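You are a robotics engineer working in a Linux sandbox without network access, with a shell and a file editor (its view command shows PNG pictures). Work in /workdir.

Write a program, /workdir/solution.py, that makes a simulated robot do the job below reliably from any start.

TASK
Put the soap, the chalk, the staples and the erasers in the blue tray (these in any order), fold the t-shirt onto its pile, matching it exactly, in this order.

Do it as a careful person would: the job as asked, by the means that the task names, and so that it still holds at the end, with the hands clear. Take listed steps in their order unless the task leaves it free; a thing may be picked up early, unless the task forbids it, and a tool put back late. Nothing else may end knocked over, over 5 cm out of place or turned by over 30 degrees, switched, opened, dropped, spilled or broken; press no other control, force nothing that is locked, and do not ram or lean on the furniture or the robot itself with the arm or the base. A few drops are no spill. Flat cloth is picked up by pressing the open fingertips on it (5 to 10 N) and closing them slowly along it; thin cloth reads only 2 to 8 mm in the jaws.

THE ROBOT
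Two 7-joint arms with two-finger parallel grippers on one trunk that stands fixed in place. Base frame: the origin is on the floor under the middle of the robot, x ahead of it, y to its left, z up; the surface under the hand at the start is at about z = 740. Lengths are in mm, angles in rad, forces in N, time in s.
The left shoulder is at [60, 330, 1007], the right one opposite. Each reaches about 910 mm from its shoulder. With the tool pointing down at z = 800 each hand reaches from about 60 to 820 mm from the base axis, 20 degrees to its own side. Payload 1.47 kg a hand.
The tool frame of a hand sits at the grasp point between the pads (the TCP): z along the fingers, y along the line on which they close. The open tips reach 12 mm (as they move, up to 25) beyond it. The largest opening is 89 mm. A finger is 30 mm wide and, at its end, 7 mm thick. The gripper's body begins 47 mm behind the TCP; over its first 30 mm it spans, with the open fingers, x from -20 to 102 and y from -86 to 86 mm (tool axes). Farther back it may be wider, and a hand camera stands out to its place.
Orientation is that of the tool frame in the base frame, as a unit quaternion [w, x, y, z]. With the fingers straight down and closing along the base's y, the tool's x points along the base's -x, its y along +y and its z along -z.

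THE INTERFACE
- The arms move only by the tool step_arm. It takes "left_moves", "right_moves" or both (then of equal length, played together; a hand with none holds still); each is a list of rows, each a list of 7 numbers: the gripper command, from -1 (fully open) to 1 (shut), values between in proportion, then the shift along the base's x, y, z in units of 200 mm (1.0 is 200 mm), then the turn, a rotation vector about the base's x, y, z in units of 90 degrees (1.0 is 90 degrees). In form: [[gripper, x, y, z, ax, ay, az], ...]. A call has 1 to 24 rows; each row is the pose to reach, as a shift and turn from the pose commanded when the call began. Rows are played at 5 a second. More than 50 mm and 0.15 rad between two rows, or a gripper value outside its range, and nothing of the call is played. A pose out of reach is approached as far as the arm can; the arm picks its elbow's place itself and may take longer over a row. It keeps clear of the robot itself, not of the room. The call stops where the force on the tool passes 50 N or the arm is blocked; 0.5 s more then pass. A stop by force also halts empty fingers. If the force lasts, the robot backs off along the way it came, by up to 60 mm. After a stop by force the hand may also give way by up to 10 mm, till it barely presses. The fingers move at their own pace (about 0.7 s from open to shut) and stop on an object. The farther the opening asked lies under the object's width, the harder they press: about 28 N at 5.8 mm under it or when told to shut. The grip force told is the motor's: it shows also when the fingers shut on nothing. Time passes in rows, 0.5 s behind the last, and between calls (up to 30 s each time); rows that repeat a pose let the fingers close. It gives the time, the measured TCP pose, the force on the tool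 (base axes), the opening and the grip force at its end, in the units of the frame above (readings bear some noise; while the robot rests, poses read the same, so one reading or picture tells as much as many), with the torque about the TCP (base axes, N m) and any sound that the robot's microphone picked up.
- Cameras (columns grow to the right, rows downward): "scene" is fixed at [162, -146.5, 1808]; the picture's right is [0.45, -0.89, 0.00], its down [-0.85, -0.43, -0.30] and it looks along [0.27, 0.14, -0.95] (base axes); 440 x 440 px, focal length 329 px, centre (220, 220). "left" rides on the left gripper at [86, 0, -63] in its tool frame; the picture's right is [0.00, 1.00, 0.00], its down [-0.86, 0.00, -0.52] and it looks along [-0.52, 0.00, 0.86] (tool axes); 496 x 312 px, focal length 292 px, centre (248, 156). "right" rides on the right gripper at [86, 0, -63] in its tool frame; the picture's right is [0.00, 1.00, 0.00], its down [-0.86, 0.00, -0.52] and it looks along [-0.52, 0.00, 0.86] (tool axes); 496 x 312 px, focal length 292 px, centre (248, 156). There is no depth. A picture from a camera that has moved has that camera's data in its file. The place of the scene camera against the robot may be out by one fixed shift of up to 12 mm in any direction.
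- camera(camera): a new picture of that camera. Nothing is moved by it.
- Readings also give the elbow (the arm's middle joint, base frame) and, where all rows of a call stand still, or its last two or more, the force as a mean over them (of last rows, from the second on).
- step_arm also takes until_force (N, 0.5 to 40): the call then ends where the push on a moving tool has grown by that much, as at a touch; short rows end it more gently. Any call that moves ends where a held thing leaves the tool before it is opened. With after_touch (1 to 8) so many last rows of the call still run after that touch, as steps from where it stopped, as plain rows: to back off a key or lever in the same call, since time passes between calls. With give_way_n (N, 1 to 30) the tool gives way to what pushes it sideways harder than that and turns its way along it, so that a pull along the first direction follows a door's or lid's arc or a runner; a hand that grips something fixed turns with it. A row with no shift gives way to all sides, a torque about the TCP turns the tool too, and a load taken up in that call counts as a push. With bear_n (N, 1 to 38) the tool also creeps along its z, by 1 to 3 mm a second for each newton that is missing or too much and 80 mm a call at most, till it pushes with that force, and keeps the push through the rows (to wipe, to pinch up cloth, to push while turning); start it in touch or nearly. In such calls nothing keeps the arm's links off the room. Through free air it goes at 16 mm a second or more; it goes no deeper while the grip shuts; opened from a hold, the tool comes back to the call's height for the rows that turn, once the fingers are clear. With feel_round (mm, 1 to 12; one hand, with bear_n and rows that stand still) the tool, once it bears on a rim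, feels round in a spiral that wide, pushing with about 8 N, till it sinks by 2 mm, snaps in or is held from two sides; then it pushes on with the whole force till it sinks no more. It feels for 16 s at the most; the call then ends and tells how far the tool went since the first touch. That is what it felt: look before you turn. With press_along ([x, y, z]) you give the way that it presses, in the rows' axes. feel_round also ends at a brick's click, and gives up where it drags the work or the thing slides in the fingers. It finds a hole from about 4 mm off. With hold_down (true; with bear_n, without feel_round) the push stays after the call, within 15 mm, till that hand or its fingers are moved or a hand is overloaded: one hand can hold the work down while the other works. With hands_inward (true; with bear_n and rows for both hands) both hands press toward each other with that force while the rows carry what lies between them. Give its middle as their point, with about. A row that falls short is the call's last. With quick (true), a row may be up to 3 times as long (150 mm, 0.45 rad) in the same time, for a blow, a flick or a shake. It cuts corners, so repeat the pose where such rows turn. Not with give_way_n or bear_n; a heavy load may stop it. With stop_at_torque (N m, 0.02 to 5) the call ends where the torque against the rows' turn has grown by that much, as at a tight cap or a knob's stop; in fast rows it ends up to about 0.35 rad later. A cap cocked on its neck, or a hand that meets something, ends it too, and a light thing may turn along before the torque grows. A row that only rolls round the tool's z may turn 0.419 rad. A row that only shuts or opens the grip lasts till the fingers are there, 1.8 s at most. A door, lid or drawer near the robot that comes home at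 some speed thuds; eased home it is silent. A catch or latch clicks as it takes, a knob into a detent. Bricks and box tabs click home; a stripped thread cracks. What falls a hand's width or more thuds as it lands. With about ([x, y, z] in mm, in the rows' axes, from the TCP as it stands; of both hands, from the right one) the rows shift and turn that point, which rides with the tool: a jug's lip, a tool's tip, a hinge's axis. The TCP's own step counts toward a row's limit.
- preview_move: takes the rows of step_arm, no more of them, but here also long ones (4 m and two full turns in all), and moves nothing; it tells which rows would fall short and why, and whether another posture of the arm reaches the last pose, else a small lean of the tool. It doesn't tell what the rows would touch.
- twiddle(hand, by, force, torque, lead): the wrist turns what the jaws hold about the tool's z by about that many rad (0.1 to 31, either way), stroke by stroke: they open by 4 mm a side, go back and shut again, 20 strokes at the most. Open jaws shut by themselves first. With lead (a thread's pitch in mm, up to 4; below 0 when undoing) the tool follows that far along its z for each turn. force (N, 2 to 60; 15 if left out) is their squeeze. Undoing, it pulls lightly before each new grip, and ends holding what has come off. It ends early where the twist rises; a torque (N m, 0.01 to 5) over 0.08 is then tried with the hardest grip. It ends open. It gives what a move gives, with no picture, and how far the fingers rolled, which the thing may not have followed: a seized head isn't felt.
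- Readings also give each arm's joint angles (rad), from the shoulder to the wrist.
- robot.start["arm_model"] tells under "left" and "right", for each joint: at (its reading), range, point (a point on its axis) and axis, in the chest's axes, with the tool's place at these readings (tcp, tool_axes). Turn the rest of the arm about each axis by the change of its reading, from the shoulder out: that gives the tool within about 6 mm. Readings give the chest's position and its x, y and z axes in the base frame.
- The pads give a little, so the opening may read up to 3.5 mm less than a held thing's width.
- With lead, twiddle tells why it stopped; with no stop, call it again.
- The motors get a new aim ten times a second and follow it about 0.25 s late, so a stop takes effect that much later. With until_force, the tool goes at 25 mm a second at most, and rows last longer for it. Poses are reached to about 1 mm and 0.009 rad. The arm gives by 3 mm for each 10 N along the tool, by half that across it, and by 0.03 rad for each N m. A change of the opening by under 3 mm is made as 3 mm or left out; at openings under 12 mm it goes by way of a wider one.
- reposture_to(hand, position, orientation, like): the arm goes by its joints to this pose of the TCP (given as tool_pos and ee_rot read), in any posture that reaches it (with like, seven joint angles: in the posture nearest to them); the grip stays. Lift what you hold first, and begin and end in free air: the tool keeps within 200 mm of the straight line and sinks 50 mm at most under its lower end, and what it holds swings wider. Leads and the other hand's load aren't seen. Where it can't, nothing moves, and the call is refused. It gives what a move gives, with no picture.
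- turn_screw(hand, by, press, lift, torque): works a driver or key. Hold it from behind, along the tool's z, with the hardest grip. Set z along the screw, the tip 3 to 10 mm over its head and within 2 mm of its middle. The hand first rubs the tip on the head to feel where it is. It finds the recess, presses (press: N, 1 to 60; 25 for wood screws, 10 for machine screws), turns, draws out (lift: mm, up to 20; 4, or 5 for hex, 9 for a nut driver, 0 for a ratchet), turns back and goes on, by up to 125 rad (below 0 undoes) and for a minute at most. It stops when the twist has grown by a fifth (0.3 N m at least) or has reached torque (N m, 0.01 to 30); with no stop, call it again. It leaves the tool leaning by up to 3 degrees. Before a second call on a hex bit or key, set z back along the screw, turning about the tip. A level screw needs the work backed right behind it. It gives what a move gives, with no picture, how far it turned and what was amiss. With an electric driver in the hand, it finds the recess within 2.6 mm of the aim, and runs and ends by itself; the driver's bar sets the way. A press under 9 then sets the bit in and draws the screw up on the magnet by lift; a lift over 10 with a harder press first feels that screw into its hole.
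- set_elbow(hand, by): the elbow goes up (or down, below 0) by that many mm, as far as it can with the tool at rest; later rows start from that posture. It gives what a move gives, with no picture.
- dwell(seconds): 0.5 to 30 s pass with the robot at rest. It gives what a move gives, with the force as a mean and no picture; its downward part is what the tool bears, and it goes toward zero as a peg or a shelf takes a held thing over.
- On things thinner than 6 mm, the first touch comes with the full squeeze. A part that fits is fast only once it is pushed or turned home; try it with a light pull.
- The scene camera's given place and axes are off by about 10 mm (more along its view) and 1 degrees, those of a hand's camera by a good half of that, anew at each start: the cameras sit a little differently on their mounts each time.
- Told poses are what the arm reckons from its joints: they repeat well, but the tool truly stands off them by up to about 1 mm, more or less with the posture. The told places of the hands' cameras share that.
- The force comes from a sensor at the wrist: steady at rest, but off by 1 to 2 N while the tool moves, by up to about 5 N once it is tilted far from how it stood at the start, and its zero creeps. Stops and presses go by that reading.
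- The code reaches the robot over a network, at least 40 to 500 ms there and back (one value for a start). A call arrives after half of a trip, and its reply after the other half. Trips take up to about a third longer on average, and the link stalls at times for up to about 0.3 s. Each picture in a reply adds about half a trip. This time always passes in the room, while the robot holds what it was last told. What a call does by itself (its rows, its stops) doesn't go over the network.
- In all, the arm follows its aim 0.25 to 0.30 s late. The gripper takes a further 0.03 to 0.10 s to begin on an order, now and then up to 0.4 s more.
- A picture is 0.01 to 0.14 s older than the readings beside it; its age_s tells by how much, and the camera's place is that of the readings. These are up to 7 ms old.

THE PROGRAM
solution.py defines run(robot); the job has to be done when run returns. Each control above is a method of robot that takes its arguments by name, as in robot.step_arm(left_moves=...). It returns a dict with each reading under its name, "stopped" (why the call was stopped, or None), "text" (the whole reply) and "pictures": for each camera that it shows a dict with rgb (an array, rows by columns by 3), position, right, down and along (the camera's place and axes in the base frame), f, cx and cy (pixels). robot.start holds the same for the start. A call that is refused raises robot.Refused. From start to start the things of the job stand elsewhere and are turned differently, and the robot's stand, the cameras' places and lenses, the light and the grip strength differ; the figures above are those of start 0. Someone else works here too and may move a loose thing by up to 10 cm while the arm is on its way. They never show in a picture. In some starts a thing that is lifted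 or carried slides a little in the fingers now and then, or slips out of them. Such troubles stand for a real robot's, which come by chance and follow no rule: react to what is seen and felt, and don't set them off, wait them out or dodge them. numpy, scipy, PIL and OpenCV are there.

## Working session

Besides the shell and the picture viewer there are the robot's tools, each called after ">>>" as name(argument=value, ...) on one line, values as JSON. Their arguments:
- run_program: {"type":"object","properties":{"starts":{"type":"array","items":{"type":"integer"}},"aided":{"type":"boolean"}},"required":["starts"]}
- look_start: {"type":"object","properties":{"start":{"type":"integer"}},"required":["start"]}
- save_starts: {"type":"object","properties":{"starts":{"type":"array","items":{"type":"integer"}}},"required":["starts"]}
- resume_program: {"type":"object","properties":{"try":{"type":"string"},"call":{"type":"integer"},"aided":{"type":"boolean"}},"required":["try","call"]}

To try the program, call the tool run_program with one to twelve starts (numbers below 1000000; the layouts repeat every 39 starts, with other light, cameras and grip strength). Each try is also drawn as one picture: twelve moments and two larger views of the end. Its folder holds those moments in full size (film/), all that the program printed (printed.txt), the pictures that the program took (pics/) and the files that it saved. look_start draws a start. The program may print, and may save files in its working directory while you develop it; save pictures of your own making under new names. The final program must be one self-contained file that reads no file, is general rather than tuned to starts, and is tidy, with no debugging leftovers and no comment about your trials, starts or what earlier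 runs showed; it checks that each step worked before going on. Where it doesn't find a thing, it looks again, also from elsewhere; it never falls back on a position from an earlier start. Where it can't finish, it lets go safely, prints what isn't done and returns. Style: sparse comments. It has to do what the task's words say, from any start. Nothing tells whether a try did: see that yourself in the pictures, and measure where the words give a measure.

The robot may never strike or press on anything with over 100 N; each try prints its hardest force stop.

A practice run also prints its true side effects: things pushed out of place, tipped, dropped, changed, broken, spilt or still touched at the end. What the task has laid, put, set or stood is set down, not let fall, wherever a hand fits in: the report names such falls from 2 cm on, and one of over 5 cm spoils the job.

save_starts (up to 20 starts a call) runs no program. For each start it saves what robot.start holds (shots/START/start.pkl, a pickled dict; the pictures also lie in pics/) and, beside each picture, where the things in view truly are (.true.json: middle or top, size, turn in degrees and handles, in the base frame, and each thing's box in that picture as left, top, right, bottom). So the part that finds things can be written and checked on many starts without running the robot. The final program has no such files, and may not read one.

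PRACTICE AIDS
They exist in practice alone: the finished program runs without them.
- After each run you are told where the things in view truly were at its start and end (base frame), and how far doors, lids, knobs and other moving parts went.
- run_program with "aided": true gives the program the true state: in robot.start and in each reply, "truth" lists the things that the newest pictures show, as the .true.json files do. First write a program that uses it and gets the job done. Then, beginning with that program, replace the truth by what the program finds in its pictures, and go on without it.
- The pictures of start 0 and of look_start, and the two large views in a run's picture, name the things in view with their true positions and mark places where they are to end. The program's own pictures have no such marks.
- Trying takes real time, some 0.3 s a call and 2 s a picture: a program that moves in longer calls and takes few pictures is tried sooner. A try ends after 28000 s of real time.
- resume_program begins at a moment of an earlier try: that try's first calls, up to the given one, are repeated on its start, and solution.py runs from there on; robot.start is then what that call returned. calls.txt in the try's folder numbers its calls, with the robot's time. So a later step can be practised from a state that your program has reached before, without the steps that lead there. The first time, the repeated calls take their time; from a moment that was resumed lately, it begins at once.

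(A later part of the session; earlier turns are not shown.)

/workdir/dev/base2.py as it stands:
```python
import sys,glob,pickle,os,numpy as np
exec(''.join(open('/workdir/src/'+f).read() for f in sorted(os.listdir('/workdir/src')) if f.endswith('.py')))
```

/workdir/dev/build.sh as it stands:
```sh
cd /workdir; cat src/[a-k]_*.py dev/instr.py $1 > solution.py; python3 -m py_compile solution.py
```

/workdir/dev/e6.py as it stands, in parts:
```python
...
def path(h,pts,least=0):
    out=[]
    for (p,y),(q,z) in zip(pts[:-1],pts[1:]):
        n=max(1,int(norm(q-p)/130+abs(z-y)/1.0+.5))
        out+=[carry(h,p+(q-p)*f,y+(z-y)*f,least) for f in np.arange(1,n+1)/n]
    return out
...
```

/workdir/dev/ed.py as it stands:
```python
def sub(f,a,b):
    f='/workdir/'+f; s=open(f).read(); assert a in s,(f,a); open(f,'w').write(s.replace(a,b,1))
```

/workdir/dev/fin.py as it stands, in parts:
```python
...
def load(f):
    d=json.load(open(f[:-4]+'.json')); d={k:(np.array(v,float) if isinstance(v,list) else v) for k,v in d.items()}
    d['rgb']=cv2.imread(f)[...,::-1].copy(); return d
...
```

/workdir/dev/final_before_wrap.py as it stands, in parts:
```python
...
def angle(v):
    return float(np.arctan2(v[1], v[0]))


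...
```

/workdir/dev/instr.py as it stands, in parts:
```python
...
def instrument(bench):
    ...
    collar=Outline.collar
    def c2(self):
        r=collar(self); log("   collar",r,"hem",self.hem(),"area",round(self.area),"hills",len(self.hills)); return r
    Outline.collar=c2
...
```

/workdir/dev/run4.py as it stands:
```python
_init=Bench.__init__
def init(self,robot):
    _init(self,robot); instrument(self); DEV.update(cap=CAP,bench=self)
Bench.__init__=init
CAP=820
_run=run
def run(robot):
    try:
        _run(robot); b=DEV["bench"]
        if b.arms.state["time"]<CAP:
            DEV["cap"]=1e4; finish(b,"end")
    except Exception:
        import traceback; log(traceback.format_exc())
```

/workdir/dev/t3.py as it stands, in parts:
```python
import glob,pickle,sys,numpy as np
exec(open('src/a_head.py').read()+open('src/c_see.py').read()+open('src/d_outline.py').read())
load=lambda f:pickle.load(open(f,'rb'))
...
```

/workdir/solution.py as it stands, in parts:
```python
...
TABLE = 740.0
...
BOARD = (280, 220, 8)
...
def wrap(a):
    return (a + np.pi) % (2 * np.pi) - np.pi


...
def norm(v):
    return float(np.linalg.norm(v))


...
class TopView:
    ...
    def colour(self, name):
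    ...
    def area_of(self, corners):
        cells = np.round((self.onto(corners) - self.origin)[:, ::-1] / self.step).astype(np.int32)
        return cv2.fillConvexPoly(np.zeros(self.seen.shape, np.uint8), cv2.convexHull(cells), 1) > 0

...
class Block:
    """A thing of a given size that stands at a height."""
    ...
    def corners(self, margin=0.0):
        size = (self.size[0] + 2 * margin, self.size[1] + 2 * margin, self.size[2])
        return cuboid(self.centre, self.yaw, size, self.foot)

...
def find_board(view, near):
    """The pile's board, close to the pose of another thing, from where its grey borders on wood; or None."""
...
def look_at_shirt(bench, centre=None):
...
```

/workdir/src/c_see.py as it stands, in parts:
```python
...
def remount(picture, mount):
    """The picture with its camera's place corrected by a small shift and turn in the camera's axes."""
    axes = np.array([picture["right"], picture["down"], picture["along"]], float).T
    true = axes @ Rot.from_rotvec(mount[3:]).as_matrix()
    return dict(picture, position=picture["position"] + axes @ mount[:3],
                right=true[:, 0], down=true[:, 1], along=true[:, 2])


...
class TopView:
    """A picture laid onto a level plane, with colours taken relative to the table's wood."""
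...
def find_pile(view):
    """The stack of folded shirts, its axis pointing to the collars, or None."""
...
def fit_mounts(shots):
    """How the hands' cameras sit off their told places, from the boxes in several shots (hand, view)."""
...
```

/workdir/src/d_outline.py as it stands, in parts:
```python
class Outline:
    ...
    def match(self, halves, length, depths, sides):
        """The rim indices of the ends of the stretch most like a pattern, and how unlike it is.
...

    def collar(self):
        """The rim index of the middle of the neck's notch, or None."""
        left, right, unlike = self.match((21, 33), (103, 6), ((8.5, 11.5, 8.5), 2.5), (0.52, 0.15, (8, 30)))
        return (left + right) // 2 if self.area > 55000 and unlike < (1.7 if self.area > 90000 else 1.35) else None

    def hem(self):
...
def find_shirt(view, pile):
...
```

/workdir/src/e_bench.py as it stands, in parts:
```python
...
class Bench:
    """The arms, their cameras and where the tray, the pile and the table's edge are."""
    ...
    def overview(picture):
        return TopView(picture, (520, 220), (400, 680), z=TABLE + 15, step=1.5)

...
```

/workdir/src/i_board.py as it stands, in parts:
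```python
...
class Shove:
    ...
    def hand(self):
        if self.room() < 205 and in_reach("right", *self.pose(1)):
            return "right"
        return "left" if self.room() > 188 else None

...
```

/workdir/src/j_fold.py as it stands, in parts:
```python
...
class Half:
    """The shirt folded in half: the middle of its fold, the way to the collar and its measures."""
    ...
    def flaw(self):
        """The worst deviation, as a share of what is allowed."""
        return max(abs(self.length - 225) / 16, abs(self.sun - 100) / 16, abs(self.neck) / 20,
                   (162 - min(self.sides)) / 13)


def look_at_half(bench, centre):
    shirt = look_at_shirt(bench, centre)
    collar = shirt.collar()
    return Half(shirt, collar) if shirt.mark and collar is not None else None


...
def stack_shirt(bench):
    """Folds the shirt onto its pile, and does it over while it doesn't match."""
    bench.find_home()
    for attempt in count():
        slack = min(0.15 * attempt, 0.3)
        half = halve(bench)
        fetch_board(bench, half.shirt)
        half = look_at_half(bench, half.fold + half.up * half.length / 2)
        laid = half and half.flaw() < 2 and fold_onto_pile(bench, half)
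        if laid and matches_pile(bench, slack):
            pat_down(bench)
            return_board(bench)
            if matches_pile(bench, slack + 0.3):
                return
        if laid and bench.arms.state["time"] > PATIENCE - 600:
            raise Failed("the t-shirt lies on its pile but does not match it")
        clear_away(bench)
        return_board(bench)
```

View /workdir/v/s410.png

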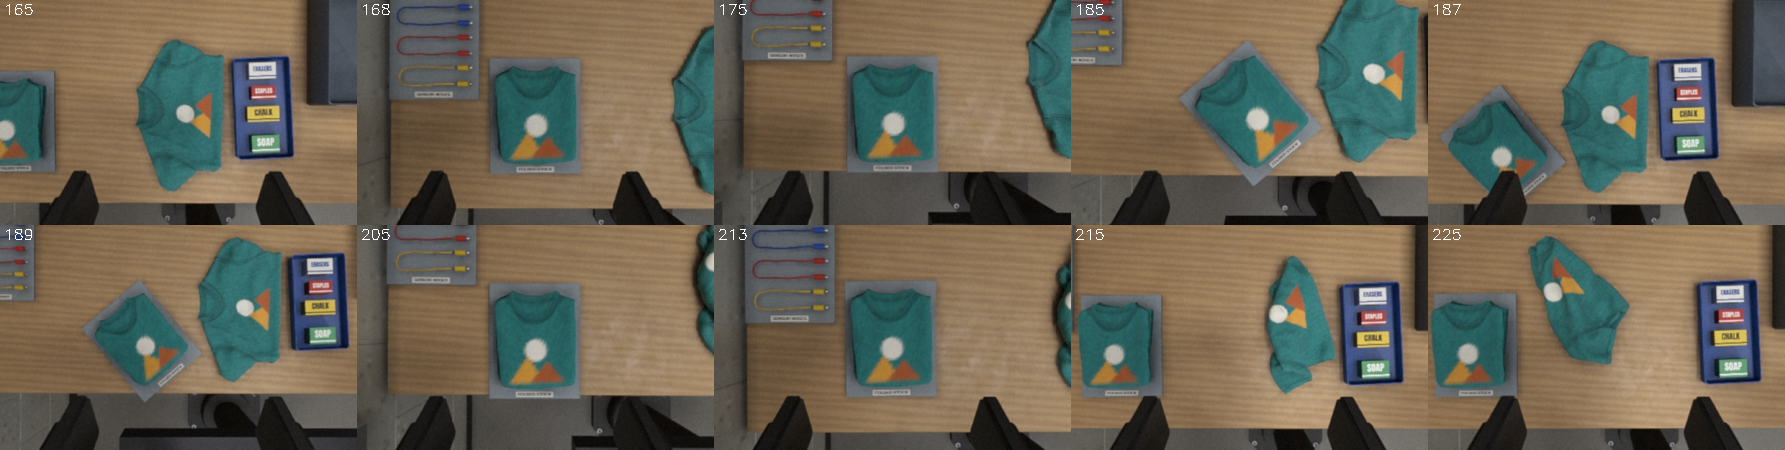

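View /workdir/v/s421.png

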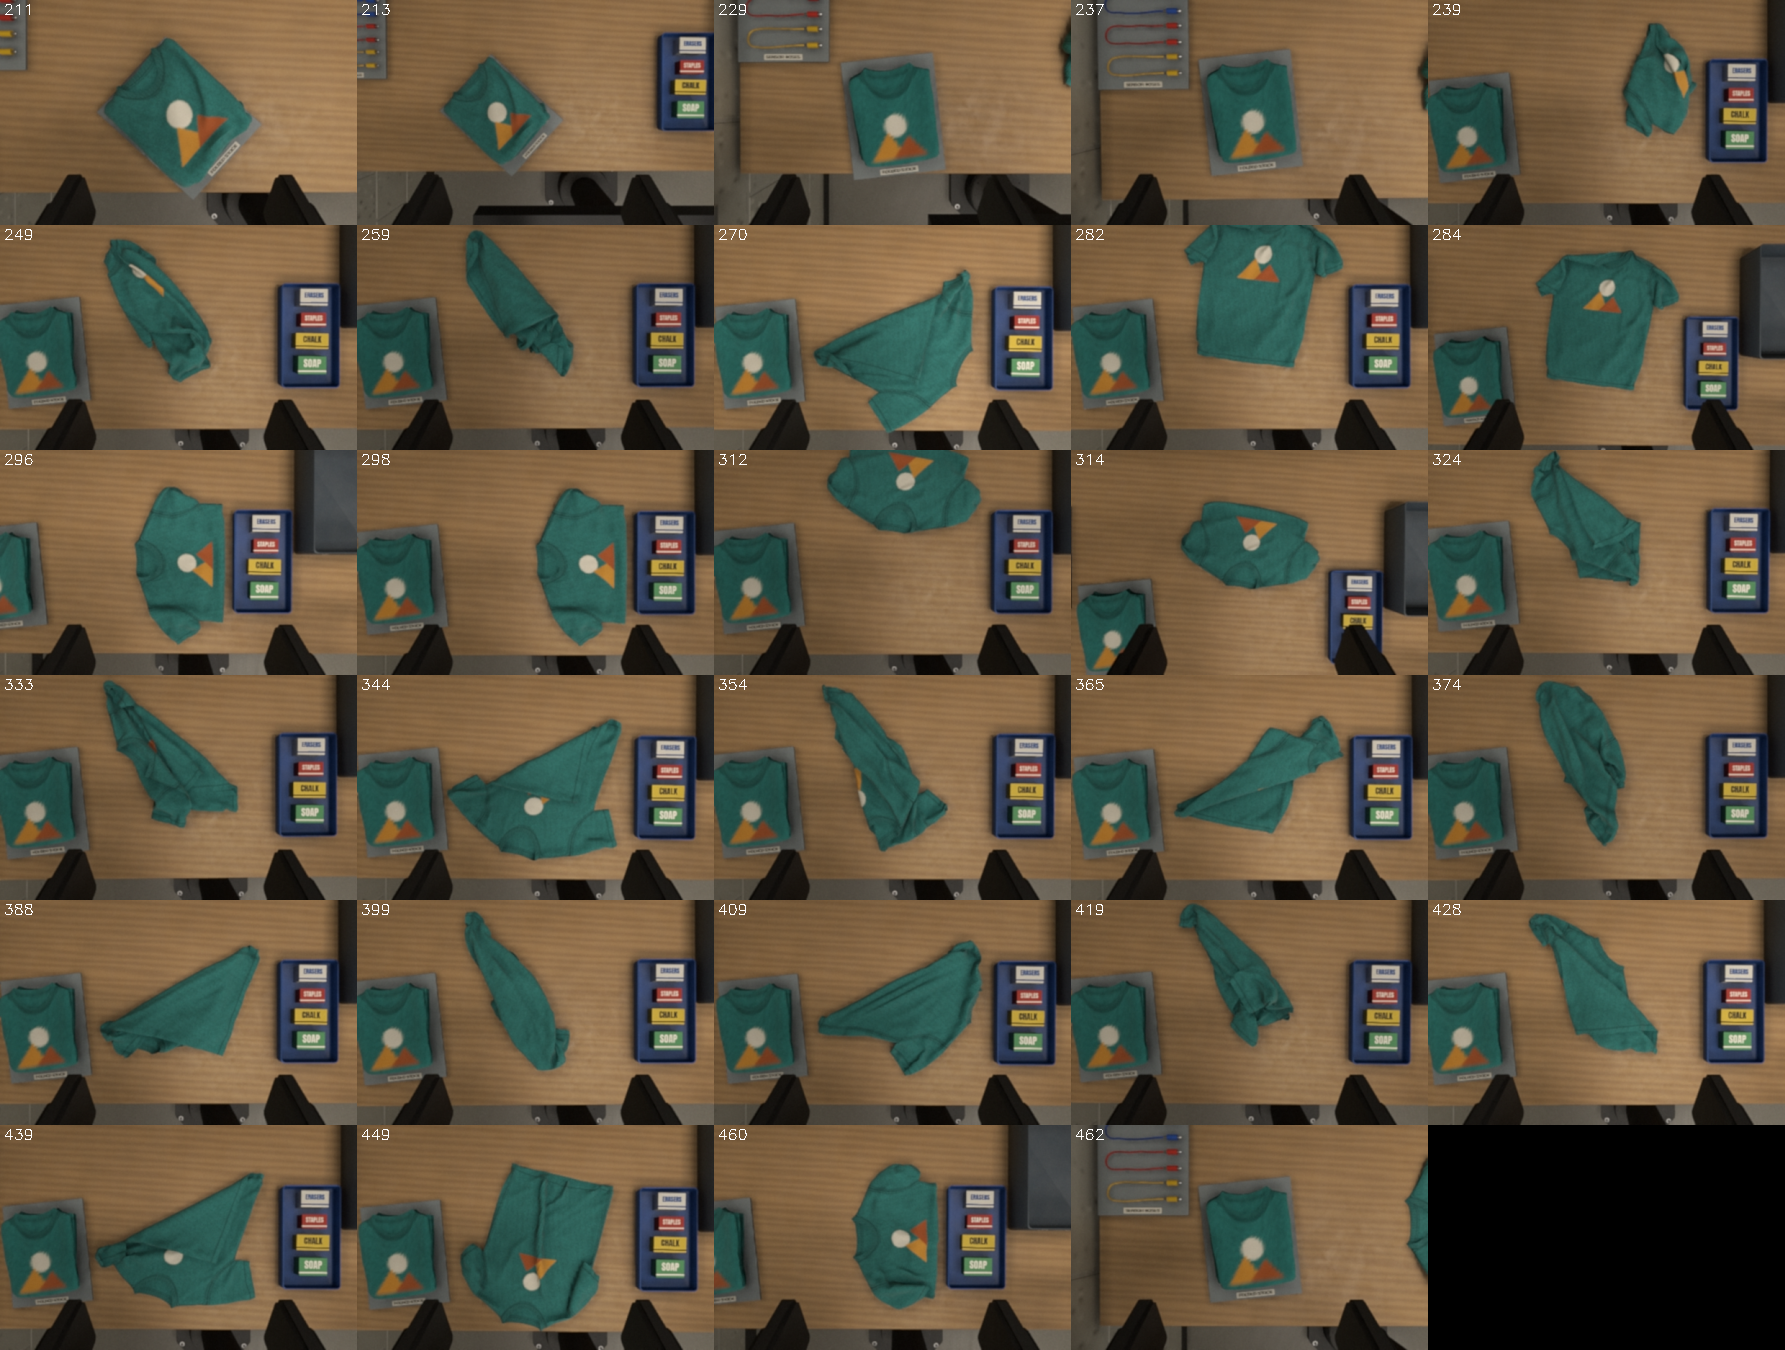

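```bash
cd /workdir; cat > /tmp/hv.py <<'EOF'
import sys; sys.argv=sys.argv[:1]
exec(open('/workdir/dev/fin.py').read().split("VERB='-v'")[0])
for run in sorted(glob.glob('/workdir/runs/022_*')):
    fs=[f for f in sorted(glob.glob(run+'/pics/*.png')) if not os.path.basename(f).startswith('000')]
    pics=[load(f) for f in fs]; hand=lambda f:'left' if 'left' in f else 'right'
    m=fit_mounts([(hand(f),Bench.overview(p)) for f,p in zip(fs[:7],pics[:7])])
    pile=None
    for f,p in list(zip(fs,pics))[7:]:
        z=p['position'][2]; p=remount(p,m['left'])
        if abs(z-1250)<4 and hand(f)=='left': pile=find_pile(Bench.overview(p)) or pile
        if pile and abs(z-1320)<6 and hand(f)=='left':
            view=TopView(p,p['position'][:2],420); s=find_shirt(view,pile)
            if s and s.mark and abs(angle(s.mark[1])-np.pi/2)<.8 and 65000<s.area<110000 and np.ptp(s.points[:,1])<270:
                u=s.match((21, 33), (103, 6), ((8.5, 11.5, 8.5), 2.5), (0.52, 0.15, (8, 30)))
                h=Half(s,(u[0]+u[1])//2)
                print(run[-3:],os.path.basename(f)[:3],'area %d unlike %.2f'%(s.area,u[2]),'len %.0f sun %.0f neck %.0f sides %.0f %.0f flaw %.2f'%(h.length,h.sun,h.neck,*h.sides,h.flaw()),'' if s.collar() is not None else 'NO COLLAR')
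EOF
python3 /tmp/hv.py
```

```text
410 165 area 76020 unlike 1.32 len 233 sun 101 neck -13 sides 157 162 flaw 0.67 
410 187 area 76080 unlike 1.31 len 232 sun 101 neck -13 sides 157 162 flaw 0.64 
410 289 area 77436 unlike 1.22 len 227 sun 97 neck -12 sides 162 160 flaw 0.58 
410 308 area 77420 unlike 1.15 len 228 sun 96 neck -10 sides 162 160 flaw 0.48 
411 200 area 81012 unlike 0.72 len 232 sun 102 neck -12 sides 163 161 flaw 0.62 
411 222 area 81064 unlike 0.82 len 232 sun 102 neck -13 sides 162 162 flaw 0.66 
411 340 area 75180 unlike 0.70 len 226 sun 97 neck -6 sides 158 154 flaw 0.61 
411 362 area 75048 unlike 0.77 len 226 sun 97 neck -7 sides 158 154 flaw 0.60 
412 156 area 74228 unlike 0.52 len 217 sun 100 neck -2 sides 160 160 flaw 0.52 
412 181 area 74100 unlike 0.49 len 216 sun 100 neck -3 sides 160 159 flaw 0.55 
414 163 area 72748 unlike 0.47 len 214 sun 99 neck 1 sides 167 145 flaw 1.28 
414 170 area 73096 unlike 0.43 len 216 sun 99 neck 2 sides 166 146 flaw 1.25 
414 175 area 73136 unlike 0.41 len 216 sun 99 neck 2 sides 167 145 flaw 1.30 
414 181 area 73052 unlike 0.44 len 216 sun 99 neck 2 sides 165 145 flaw 1.33 
414 231 area 75476 unlike 0.65 len 238 sun 114 neck -16 sides 158 155 flaw 0.91 
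414 251 area 75556 unlike 0.68 len 238 sun 115 neck -15 sides 157 154 flaw 0.91 
414 349 area 79936 unlike 1.03 len 236 sun 107 neck 9 sides 165 161 flaw 0.69 
414 373 area 80012 unlike 0.93 len 237 sun 107 neck 8 sides 165 161 flaw 0.75 
417 159 area 76020 unlike 0.51 len 228 sun 99 neck -6 sides 163 161 flaw 0.30 
417 181 area 76052 unlike 0.49 len 228 sun 99 neck -6 sides 162 160 flaw 0.30 
418 202 area 78560 unlike 0.85 len 229 sun 98 neck -8 sides 167 157 flaw 0.42 
418 223 area 78384 unlike 0.77 len 229 sun 98 neck -8 sides 168 158 flaw 0.38 
418 313 area 77212 unlike 0.70 len 216 sun 90 neck -13 sides 172 156 flaw 0.66 
418 334 area 77464 unlike 0.71 len 216 sun 89 neck -12 sides 172 158 flaw 0.67 
418 447 area 70004 unlike 0.63 len 217 sun 93 neck 8 sides 155 155 flaw 0.55 
418 467 area 70012 unlike 0.67 len 218 sun 93 neck 9 sides 156 154 flaw 0.62 
420 197 area 76012 unlike 0.51 len 225 sun 100 neck -5 sides 163 157 flaw 0.36 
420 219 area 76136 unlike 0.52 len 225 sun 100 neck -4 sides 162 158 flaw 0.33 
421 173 area 77680 unlike 0.46 len 229 sun 107 neck -7 sides 159 159 flaw 0.43 
421 196 area 77552 unlike 0.45 len 230 sun 107 neck -5 sides 158 158 flaw 0.42 
421 296 area 79096 unlike 1.64 len 237 sun 101 neck -169 sides 161 159 flaw 8.45 NO COLLAR
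421 298 area 79200 unlike 1.67 len 239 sun 101 neck -170 sides 159 159 flaw 8.48 NO COLLAR
421 460 area 71652 unlike 0.45 len 222 sun 98 neck 0 sides 161 151 flaw 0.84 
421 479 area 71692 unlike 0.44 len 223 sun 99 neck 1 sides 160 152 flaw 0.81 
421 575 area 75276 unlike 0.26 len 227 sun 99 neck 3 sides 153 165 flaw 0.71 
421 596 area 75272 unlike 0.22 len 227 sun 100 neck 3 sides 153 165 flaw 0.69 
422 160 area 73660 unlike 0.53 len 220 sun 96 neck 4 sides 157 161 flaw 0.36 
422 183 area 73624 unlike 0.54 len 220 sun 97 neck 6 sides 156 160 flaw 0.47 
423 168 area 77532 unlike 1.29 len 230 sun 101 neck -19 sides 159 167 flaw 0.93 
423 192 area 77520 unlike 1.37 len 230 sun 100 neck -17 sides 159 167 flaw 0.84 NO COLLAR
423 293 area 70704 unlike 2.16 len 221 sun 105 neck -30 sides 141 173 flaw 1.58 NO COLLAR
423 295 area 70280 unlike 2.20 len 222 sun 104 neck 144 sides 141 173 flaw 7.19 NO COLLAR
423 368 area 77468 unlike 0.32 len 230 sun 104 neck -6 sides 165 157 flaw 0.40 
423 388 area 77320 unlike 0.36 len 230 sun 104 neck -6 sides 164 156 flaw 0.45 
424 150 area 72520 unlike 0.63 len 216 sun 96 neck -1 sides 173 153 flaw 0.66 
424 171 area 72548 unlike 0.62 len 216 sun 96 neck -1 sides 172 154 flaw 0.65 
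428 158 area 73600 unlike 0.25 len 224 sun 98 neck 9 sides 162 162 flaw 0.46 
428 181 area 73448 unlike 0.21 len 222 sun 98 neck 8 sides 161 161 flaw 0.42 
```

```bash
cd /workdir; python3 - <<'EOF'
import sys; sys.path.insert(0,'/workdir/dev')
from ed import sub
sub('src/d_outline.py','def collar(self):','def collar(self, slack=0.0):')
sub('src/d_outline.py','''        return (left + right) // 2 if self.area > 55000 and unlike < (1.7 if self.area > 90000 else 1.35) else None
''','''        limit = slack + (1.7 if self.area > 90000 else 1.35)
        return (left + right) // 2 if self.area > 55000 and unlike < limit else None
''')
sub('src/j_fold.py','''def look_at_half(bench, centre):
    shirt = look_at_shirt(bench, centre)
    collar = shirt.collar()
''','''def look_at_half(bench, centre, slack=0.0):
    shirt = look_at_shirt(bench, centre)
    collar = shirt.collar(slack)
''')
sub('src/j_fold.py','look_at_half(bench, half.fold + half.up * half.length / 2)','look_at_half(bench, half.fold + half.up * half.length / 2, slack=0.4)')
sub('src/j_fold.py','abs(self.neck) / 20','abs(self.neck) / 15')
sub('dev/instr.py','''    def c2(self):
        r=collar(self)''','''    def c2(self,*a):
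        r=collar(self,*a)''')
EOF
sh dev/build.sh dev/run4.py; timeout 500 python3 dev/t5.py 2>&1 | tail -32 | cut -c1-220; cat src/[a-k]_*.py > solution.py; python3 -m py_compile solution.py; awk 'length>120' solution.py; diff dev/final_022.py solution.py
```

```text
[6|387] shoulders -> [-0.97  0.25]
[6|393]    collar 684 hem (407, 255) area 129156 hills 511
[6|393]    Body {'print_width': 89.11, 'skew': -0.05, 'up': array([-0.98,  0.18]), 'drop': 231.35, 'middle': array([521.83, 193.08]), 'sides': array([147.52, 156.57])}
[6|404]    bear l:[547, 328, 746] F[0.0, 0.0, 0.0] o6 r:[499, 67, 746] F[0.0, 0.0, 0.0] o6
[6|413]    unti l:[681, 192, 980] F[0.0, 0.0, 0.0] o6 r:[395, 192, 980] F[0.0, 0.0, 0.0] o6
[6|426]    collar 415 hem (227, 67) area 76920 hills 576
[6|426]    Half {'up': array([0.04, 1.  ]), 'fold': array([532.66, -35.77]), 'length': 232.04, 'sun': 101.59, 'neck': -12.19, 'sides': array([157.67, 166.64])}
[6|426] half -> <__main__.Half object at 0x7f50f62afed0>
[6|443]   push F left 103 [427.6  556.91] 0.13 True
[7|448]   push L left -2 [437.6  374.91] 0.87 True
[7|451] shove -> None
[7|461]    collar None hem None area 27492 hills 458
[7|470]    bear l:[609, 654, 754] F[0.0, 0.0, 0.0] o6
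[7|481] long -> True
[7|481] clear -> None
[7|493]   push R left 164 [433.56 558.91] 0.13 True
[7|498]   push N left 0 [530.07 564.91] 0.13 True

Traceback (most recent call last):
  File "/workdir/dev/t5.py", line 10, in <module>
    stack_shirt(b)
    ~~~~~~~~~~~^^^
  File "<string>", line 1472, in stack_shirt
  File "<string>", line 1305, in return_board
  File "<string>", line 1537, in g
  File "<string>", line 1252, in slide_board
  File "<string>", line 655, in look_at_board
  File "<string>", line 663, in search
  File "<string>", line 600, in look_down
  File "<string>", line 575, in picture
  File "<string>", line 1510, in picture
Failed: dev cap
419,426c419,428
<     if len(points) < 200:
<         return None
<     q = [*near.centre, near.yaw]
<     for scale in (12.0, 4.0, 2.0):
<         q = least_squares(beyond, q, loss="cauchy", f_scale=scale, x_scale=[1, 1, 0.01]).x
<     board = Block(q[:2], q[2], BOARD, TABLE)
<     on_rim = board.local(points[abs(beyond(q)) < 3.5])
<     return board if len(np.unique(on_rim // 10, axis=0)) > 55 else None
---
>     for swing in (0, -0.3, 0.3, -0.6, 0.6) if len(points) >= 200 else ():
>         q = [*near.centre, near.yaw + swing]
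>         for scale in (12.0, 4.0, 2.0):
>             q = least_squares(beyond, q, loss="cauchy", f_scale=scale, x_scale=[1, 1, 0.01]).x
>         board = Block(q[:2], q[2], BOARD, TABLE)
>         on_rim = board.local(points[abs(beyond(q)) < 3.5])
>         bare = (view.colour("wood") & view.area_of(board.corners(-8))).sum() * view.step ** 2
>         if len(np.unique(on_rim // 10, axis=0)) > 55 and bare < 2000:
>             return board
>     return None
522c524
<     def collar(self):
---
>     def collar(self, slack=0.0):
525c527,528
<         return (left + right) // 2 if self.area > 55000 and unlike < (1.7 if self.area > 90000 else 1.35) else None
---
>         limit = slack + (1.7 if self.area > 90000 else 1.35)
>         return (left + right) // 2 if self.area > 55000 and unlike < limit else None
649c652,655
<         seen = self.search(lambda view: find_board(view, self.board), self.board.centre, 1250)
---
>         def find(view):
>             return find_board(view, self.board) or find_board(view, find_pile(view) or self.board)
> 
>         seen = self.search(find, self.board.centre, 1250)
1214a1221,1224
>     def room(self):
>         """How near the left wrist comes to its shoulder, which limits pushes on the near edge."""
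>         return norm(shoulder_to_wrist("left", *self.pose(0, self.gap)))
> 
1216,1219c1226,1228
<         """The hand that can do it, or None; the near edge may lie too close to the left shoulder."""
<         if self.side != NEAR or norm(shoulder_to_wrist("left", *self.pose(0, self.gap))) > 205:
<             return "left"
<         return "right" if in_reach("right", *self.pose(1)) else None
---
>         if self.room() < 205 and in_reach("right", *self.pose(1)):
>             return "right"
>         return "left" if self.room() > 188 else None
1275,1279c1284,1286
<         return [(side_toward(board, home.centre), home.centre, home.yaw)]
<     short = np.array([min(home.centre[0] - 60, board.centre[0] - 20), home.centre[1] - 6])
<     last = NEAR, home.centre, home.yaw
<     if Shove(Block(short, home.yaw, BOARD, TABLE), *last).hand() == "left":
<         return [(RIGHT, short, home.yaw), last]
---
>         last = side_toward(board, home.centre), home.centre, home.yaw
>         detour = LEFT, board.centre - 190 * perp(unit(board.yaw + 0.4)), board.yaw + SWING
>         return [last if Shove(board, *last).hand() else detour]
1285c1292,1296
<     return [(NEAR, board.centre + ahead * ways[0], yaw), (RIGHT, goal, home.yaw)][int(ahead < 15):]
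---
>     short = np.array([min(home.centre[0] - 60, board.centre[0] - 20), home.centre[1] - 6])
>     first, last = (NEAR, board.centre + ahead * ways[0], yaw), (NEAR, home.centre, home.yaw)
>     if Shove(Block(short, home.yaw, BOARD, TABLE), *last).room() > 212 or not Shove(board, *first).hand():
>         return [(RIGHT, short, home.yaw), last]
>     return [first, (RIGHT, goal, home.yaw)][int(ahead < 15):]
1343c1354
<         return max(abs(self.length - 225) / 16, abs(self.sun - 100) / 16, abs(self.neck) / 20,
---
>         return max(abs(self.length - 225) / 16, abs(self.sun - 100) / 16, abs(self.neck) / 15,
1347c1358
< def look_at_half(bench, centre):
---
> def look_at_half(bench, centre, slack=0.0):
1349c1360
<     collar = shirt.collar()
---
>     collar = shirt.collar(slack)
1451c1462
<         half = look_at_half(bench, half.fold + half.up * half.length / 2)
---
>         half = look_at_half(bench, half.fold + half.up * half.length / 2, slack=0.4)
```

```bash
cd /workdir; cat > /tmp/fb2.py <<'EOF'
exec(open('/workdir/dev/base2.py').read())
mx=0;n=0
for f in sorted(glob.glob('/workdir/runs/019*/*_shove.pkl')+glob.glob('/workdir/runs/020*/*_shove.pkl')):
    d=pickle.load(open(f,'rb')); T=[x for x in d['truth'] or [] if x['name']=='pile board']
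    if not T or abs(d['raw']['position'][2]-1250)>5: continue
    c,yaw=np.array(T[0]['centre'][:2]),np.radians(T[0]['yaw']+90)
    v=Bench.overview(d['pic']); b=find_board(v,Block(c+[6,-8],yaw+.05,BOARD,TABLE)); n+=1
    if not b: print(f,'NONE'); continue
    bare=(v.colour("wood") & v.area_of(b.corners(-8))).sum()*v.step**2; mx=max(mx,bare)
    if norm(b.centre-c)>7 or abs(wrap(2*(b.yaw-yaw)))>.08 or bare>800: print(f,b.centre-c,b.yaw-yaw,bare)
print(n,mx)
EOF
python3 /tmp/fb2.py; cp solution.py dev/final_025.py; md5sum solution.py
```

```text
159 510.75
83a71551b5f6007a0bc436b481b2ad96  solution.py
```

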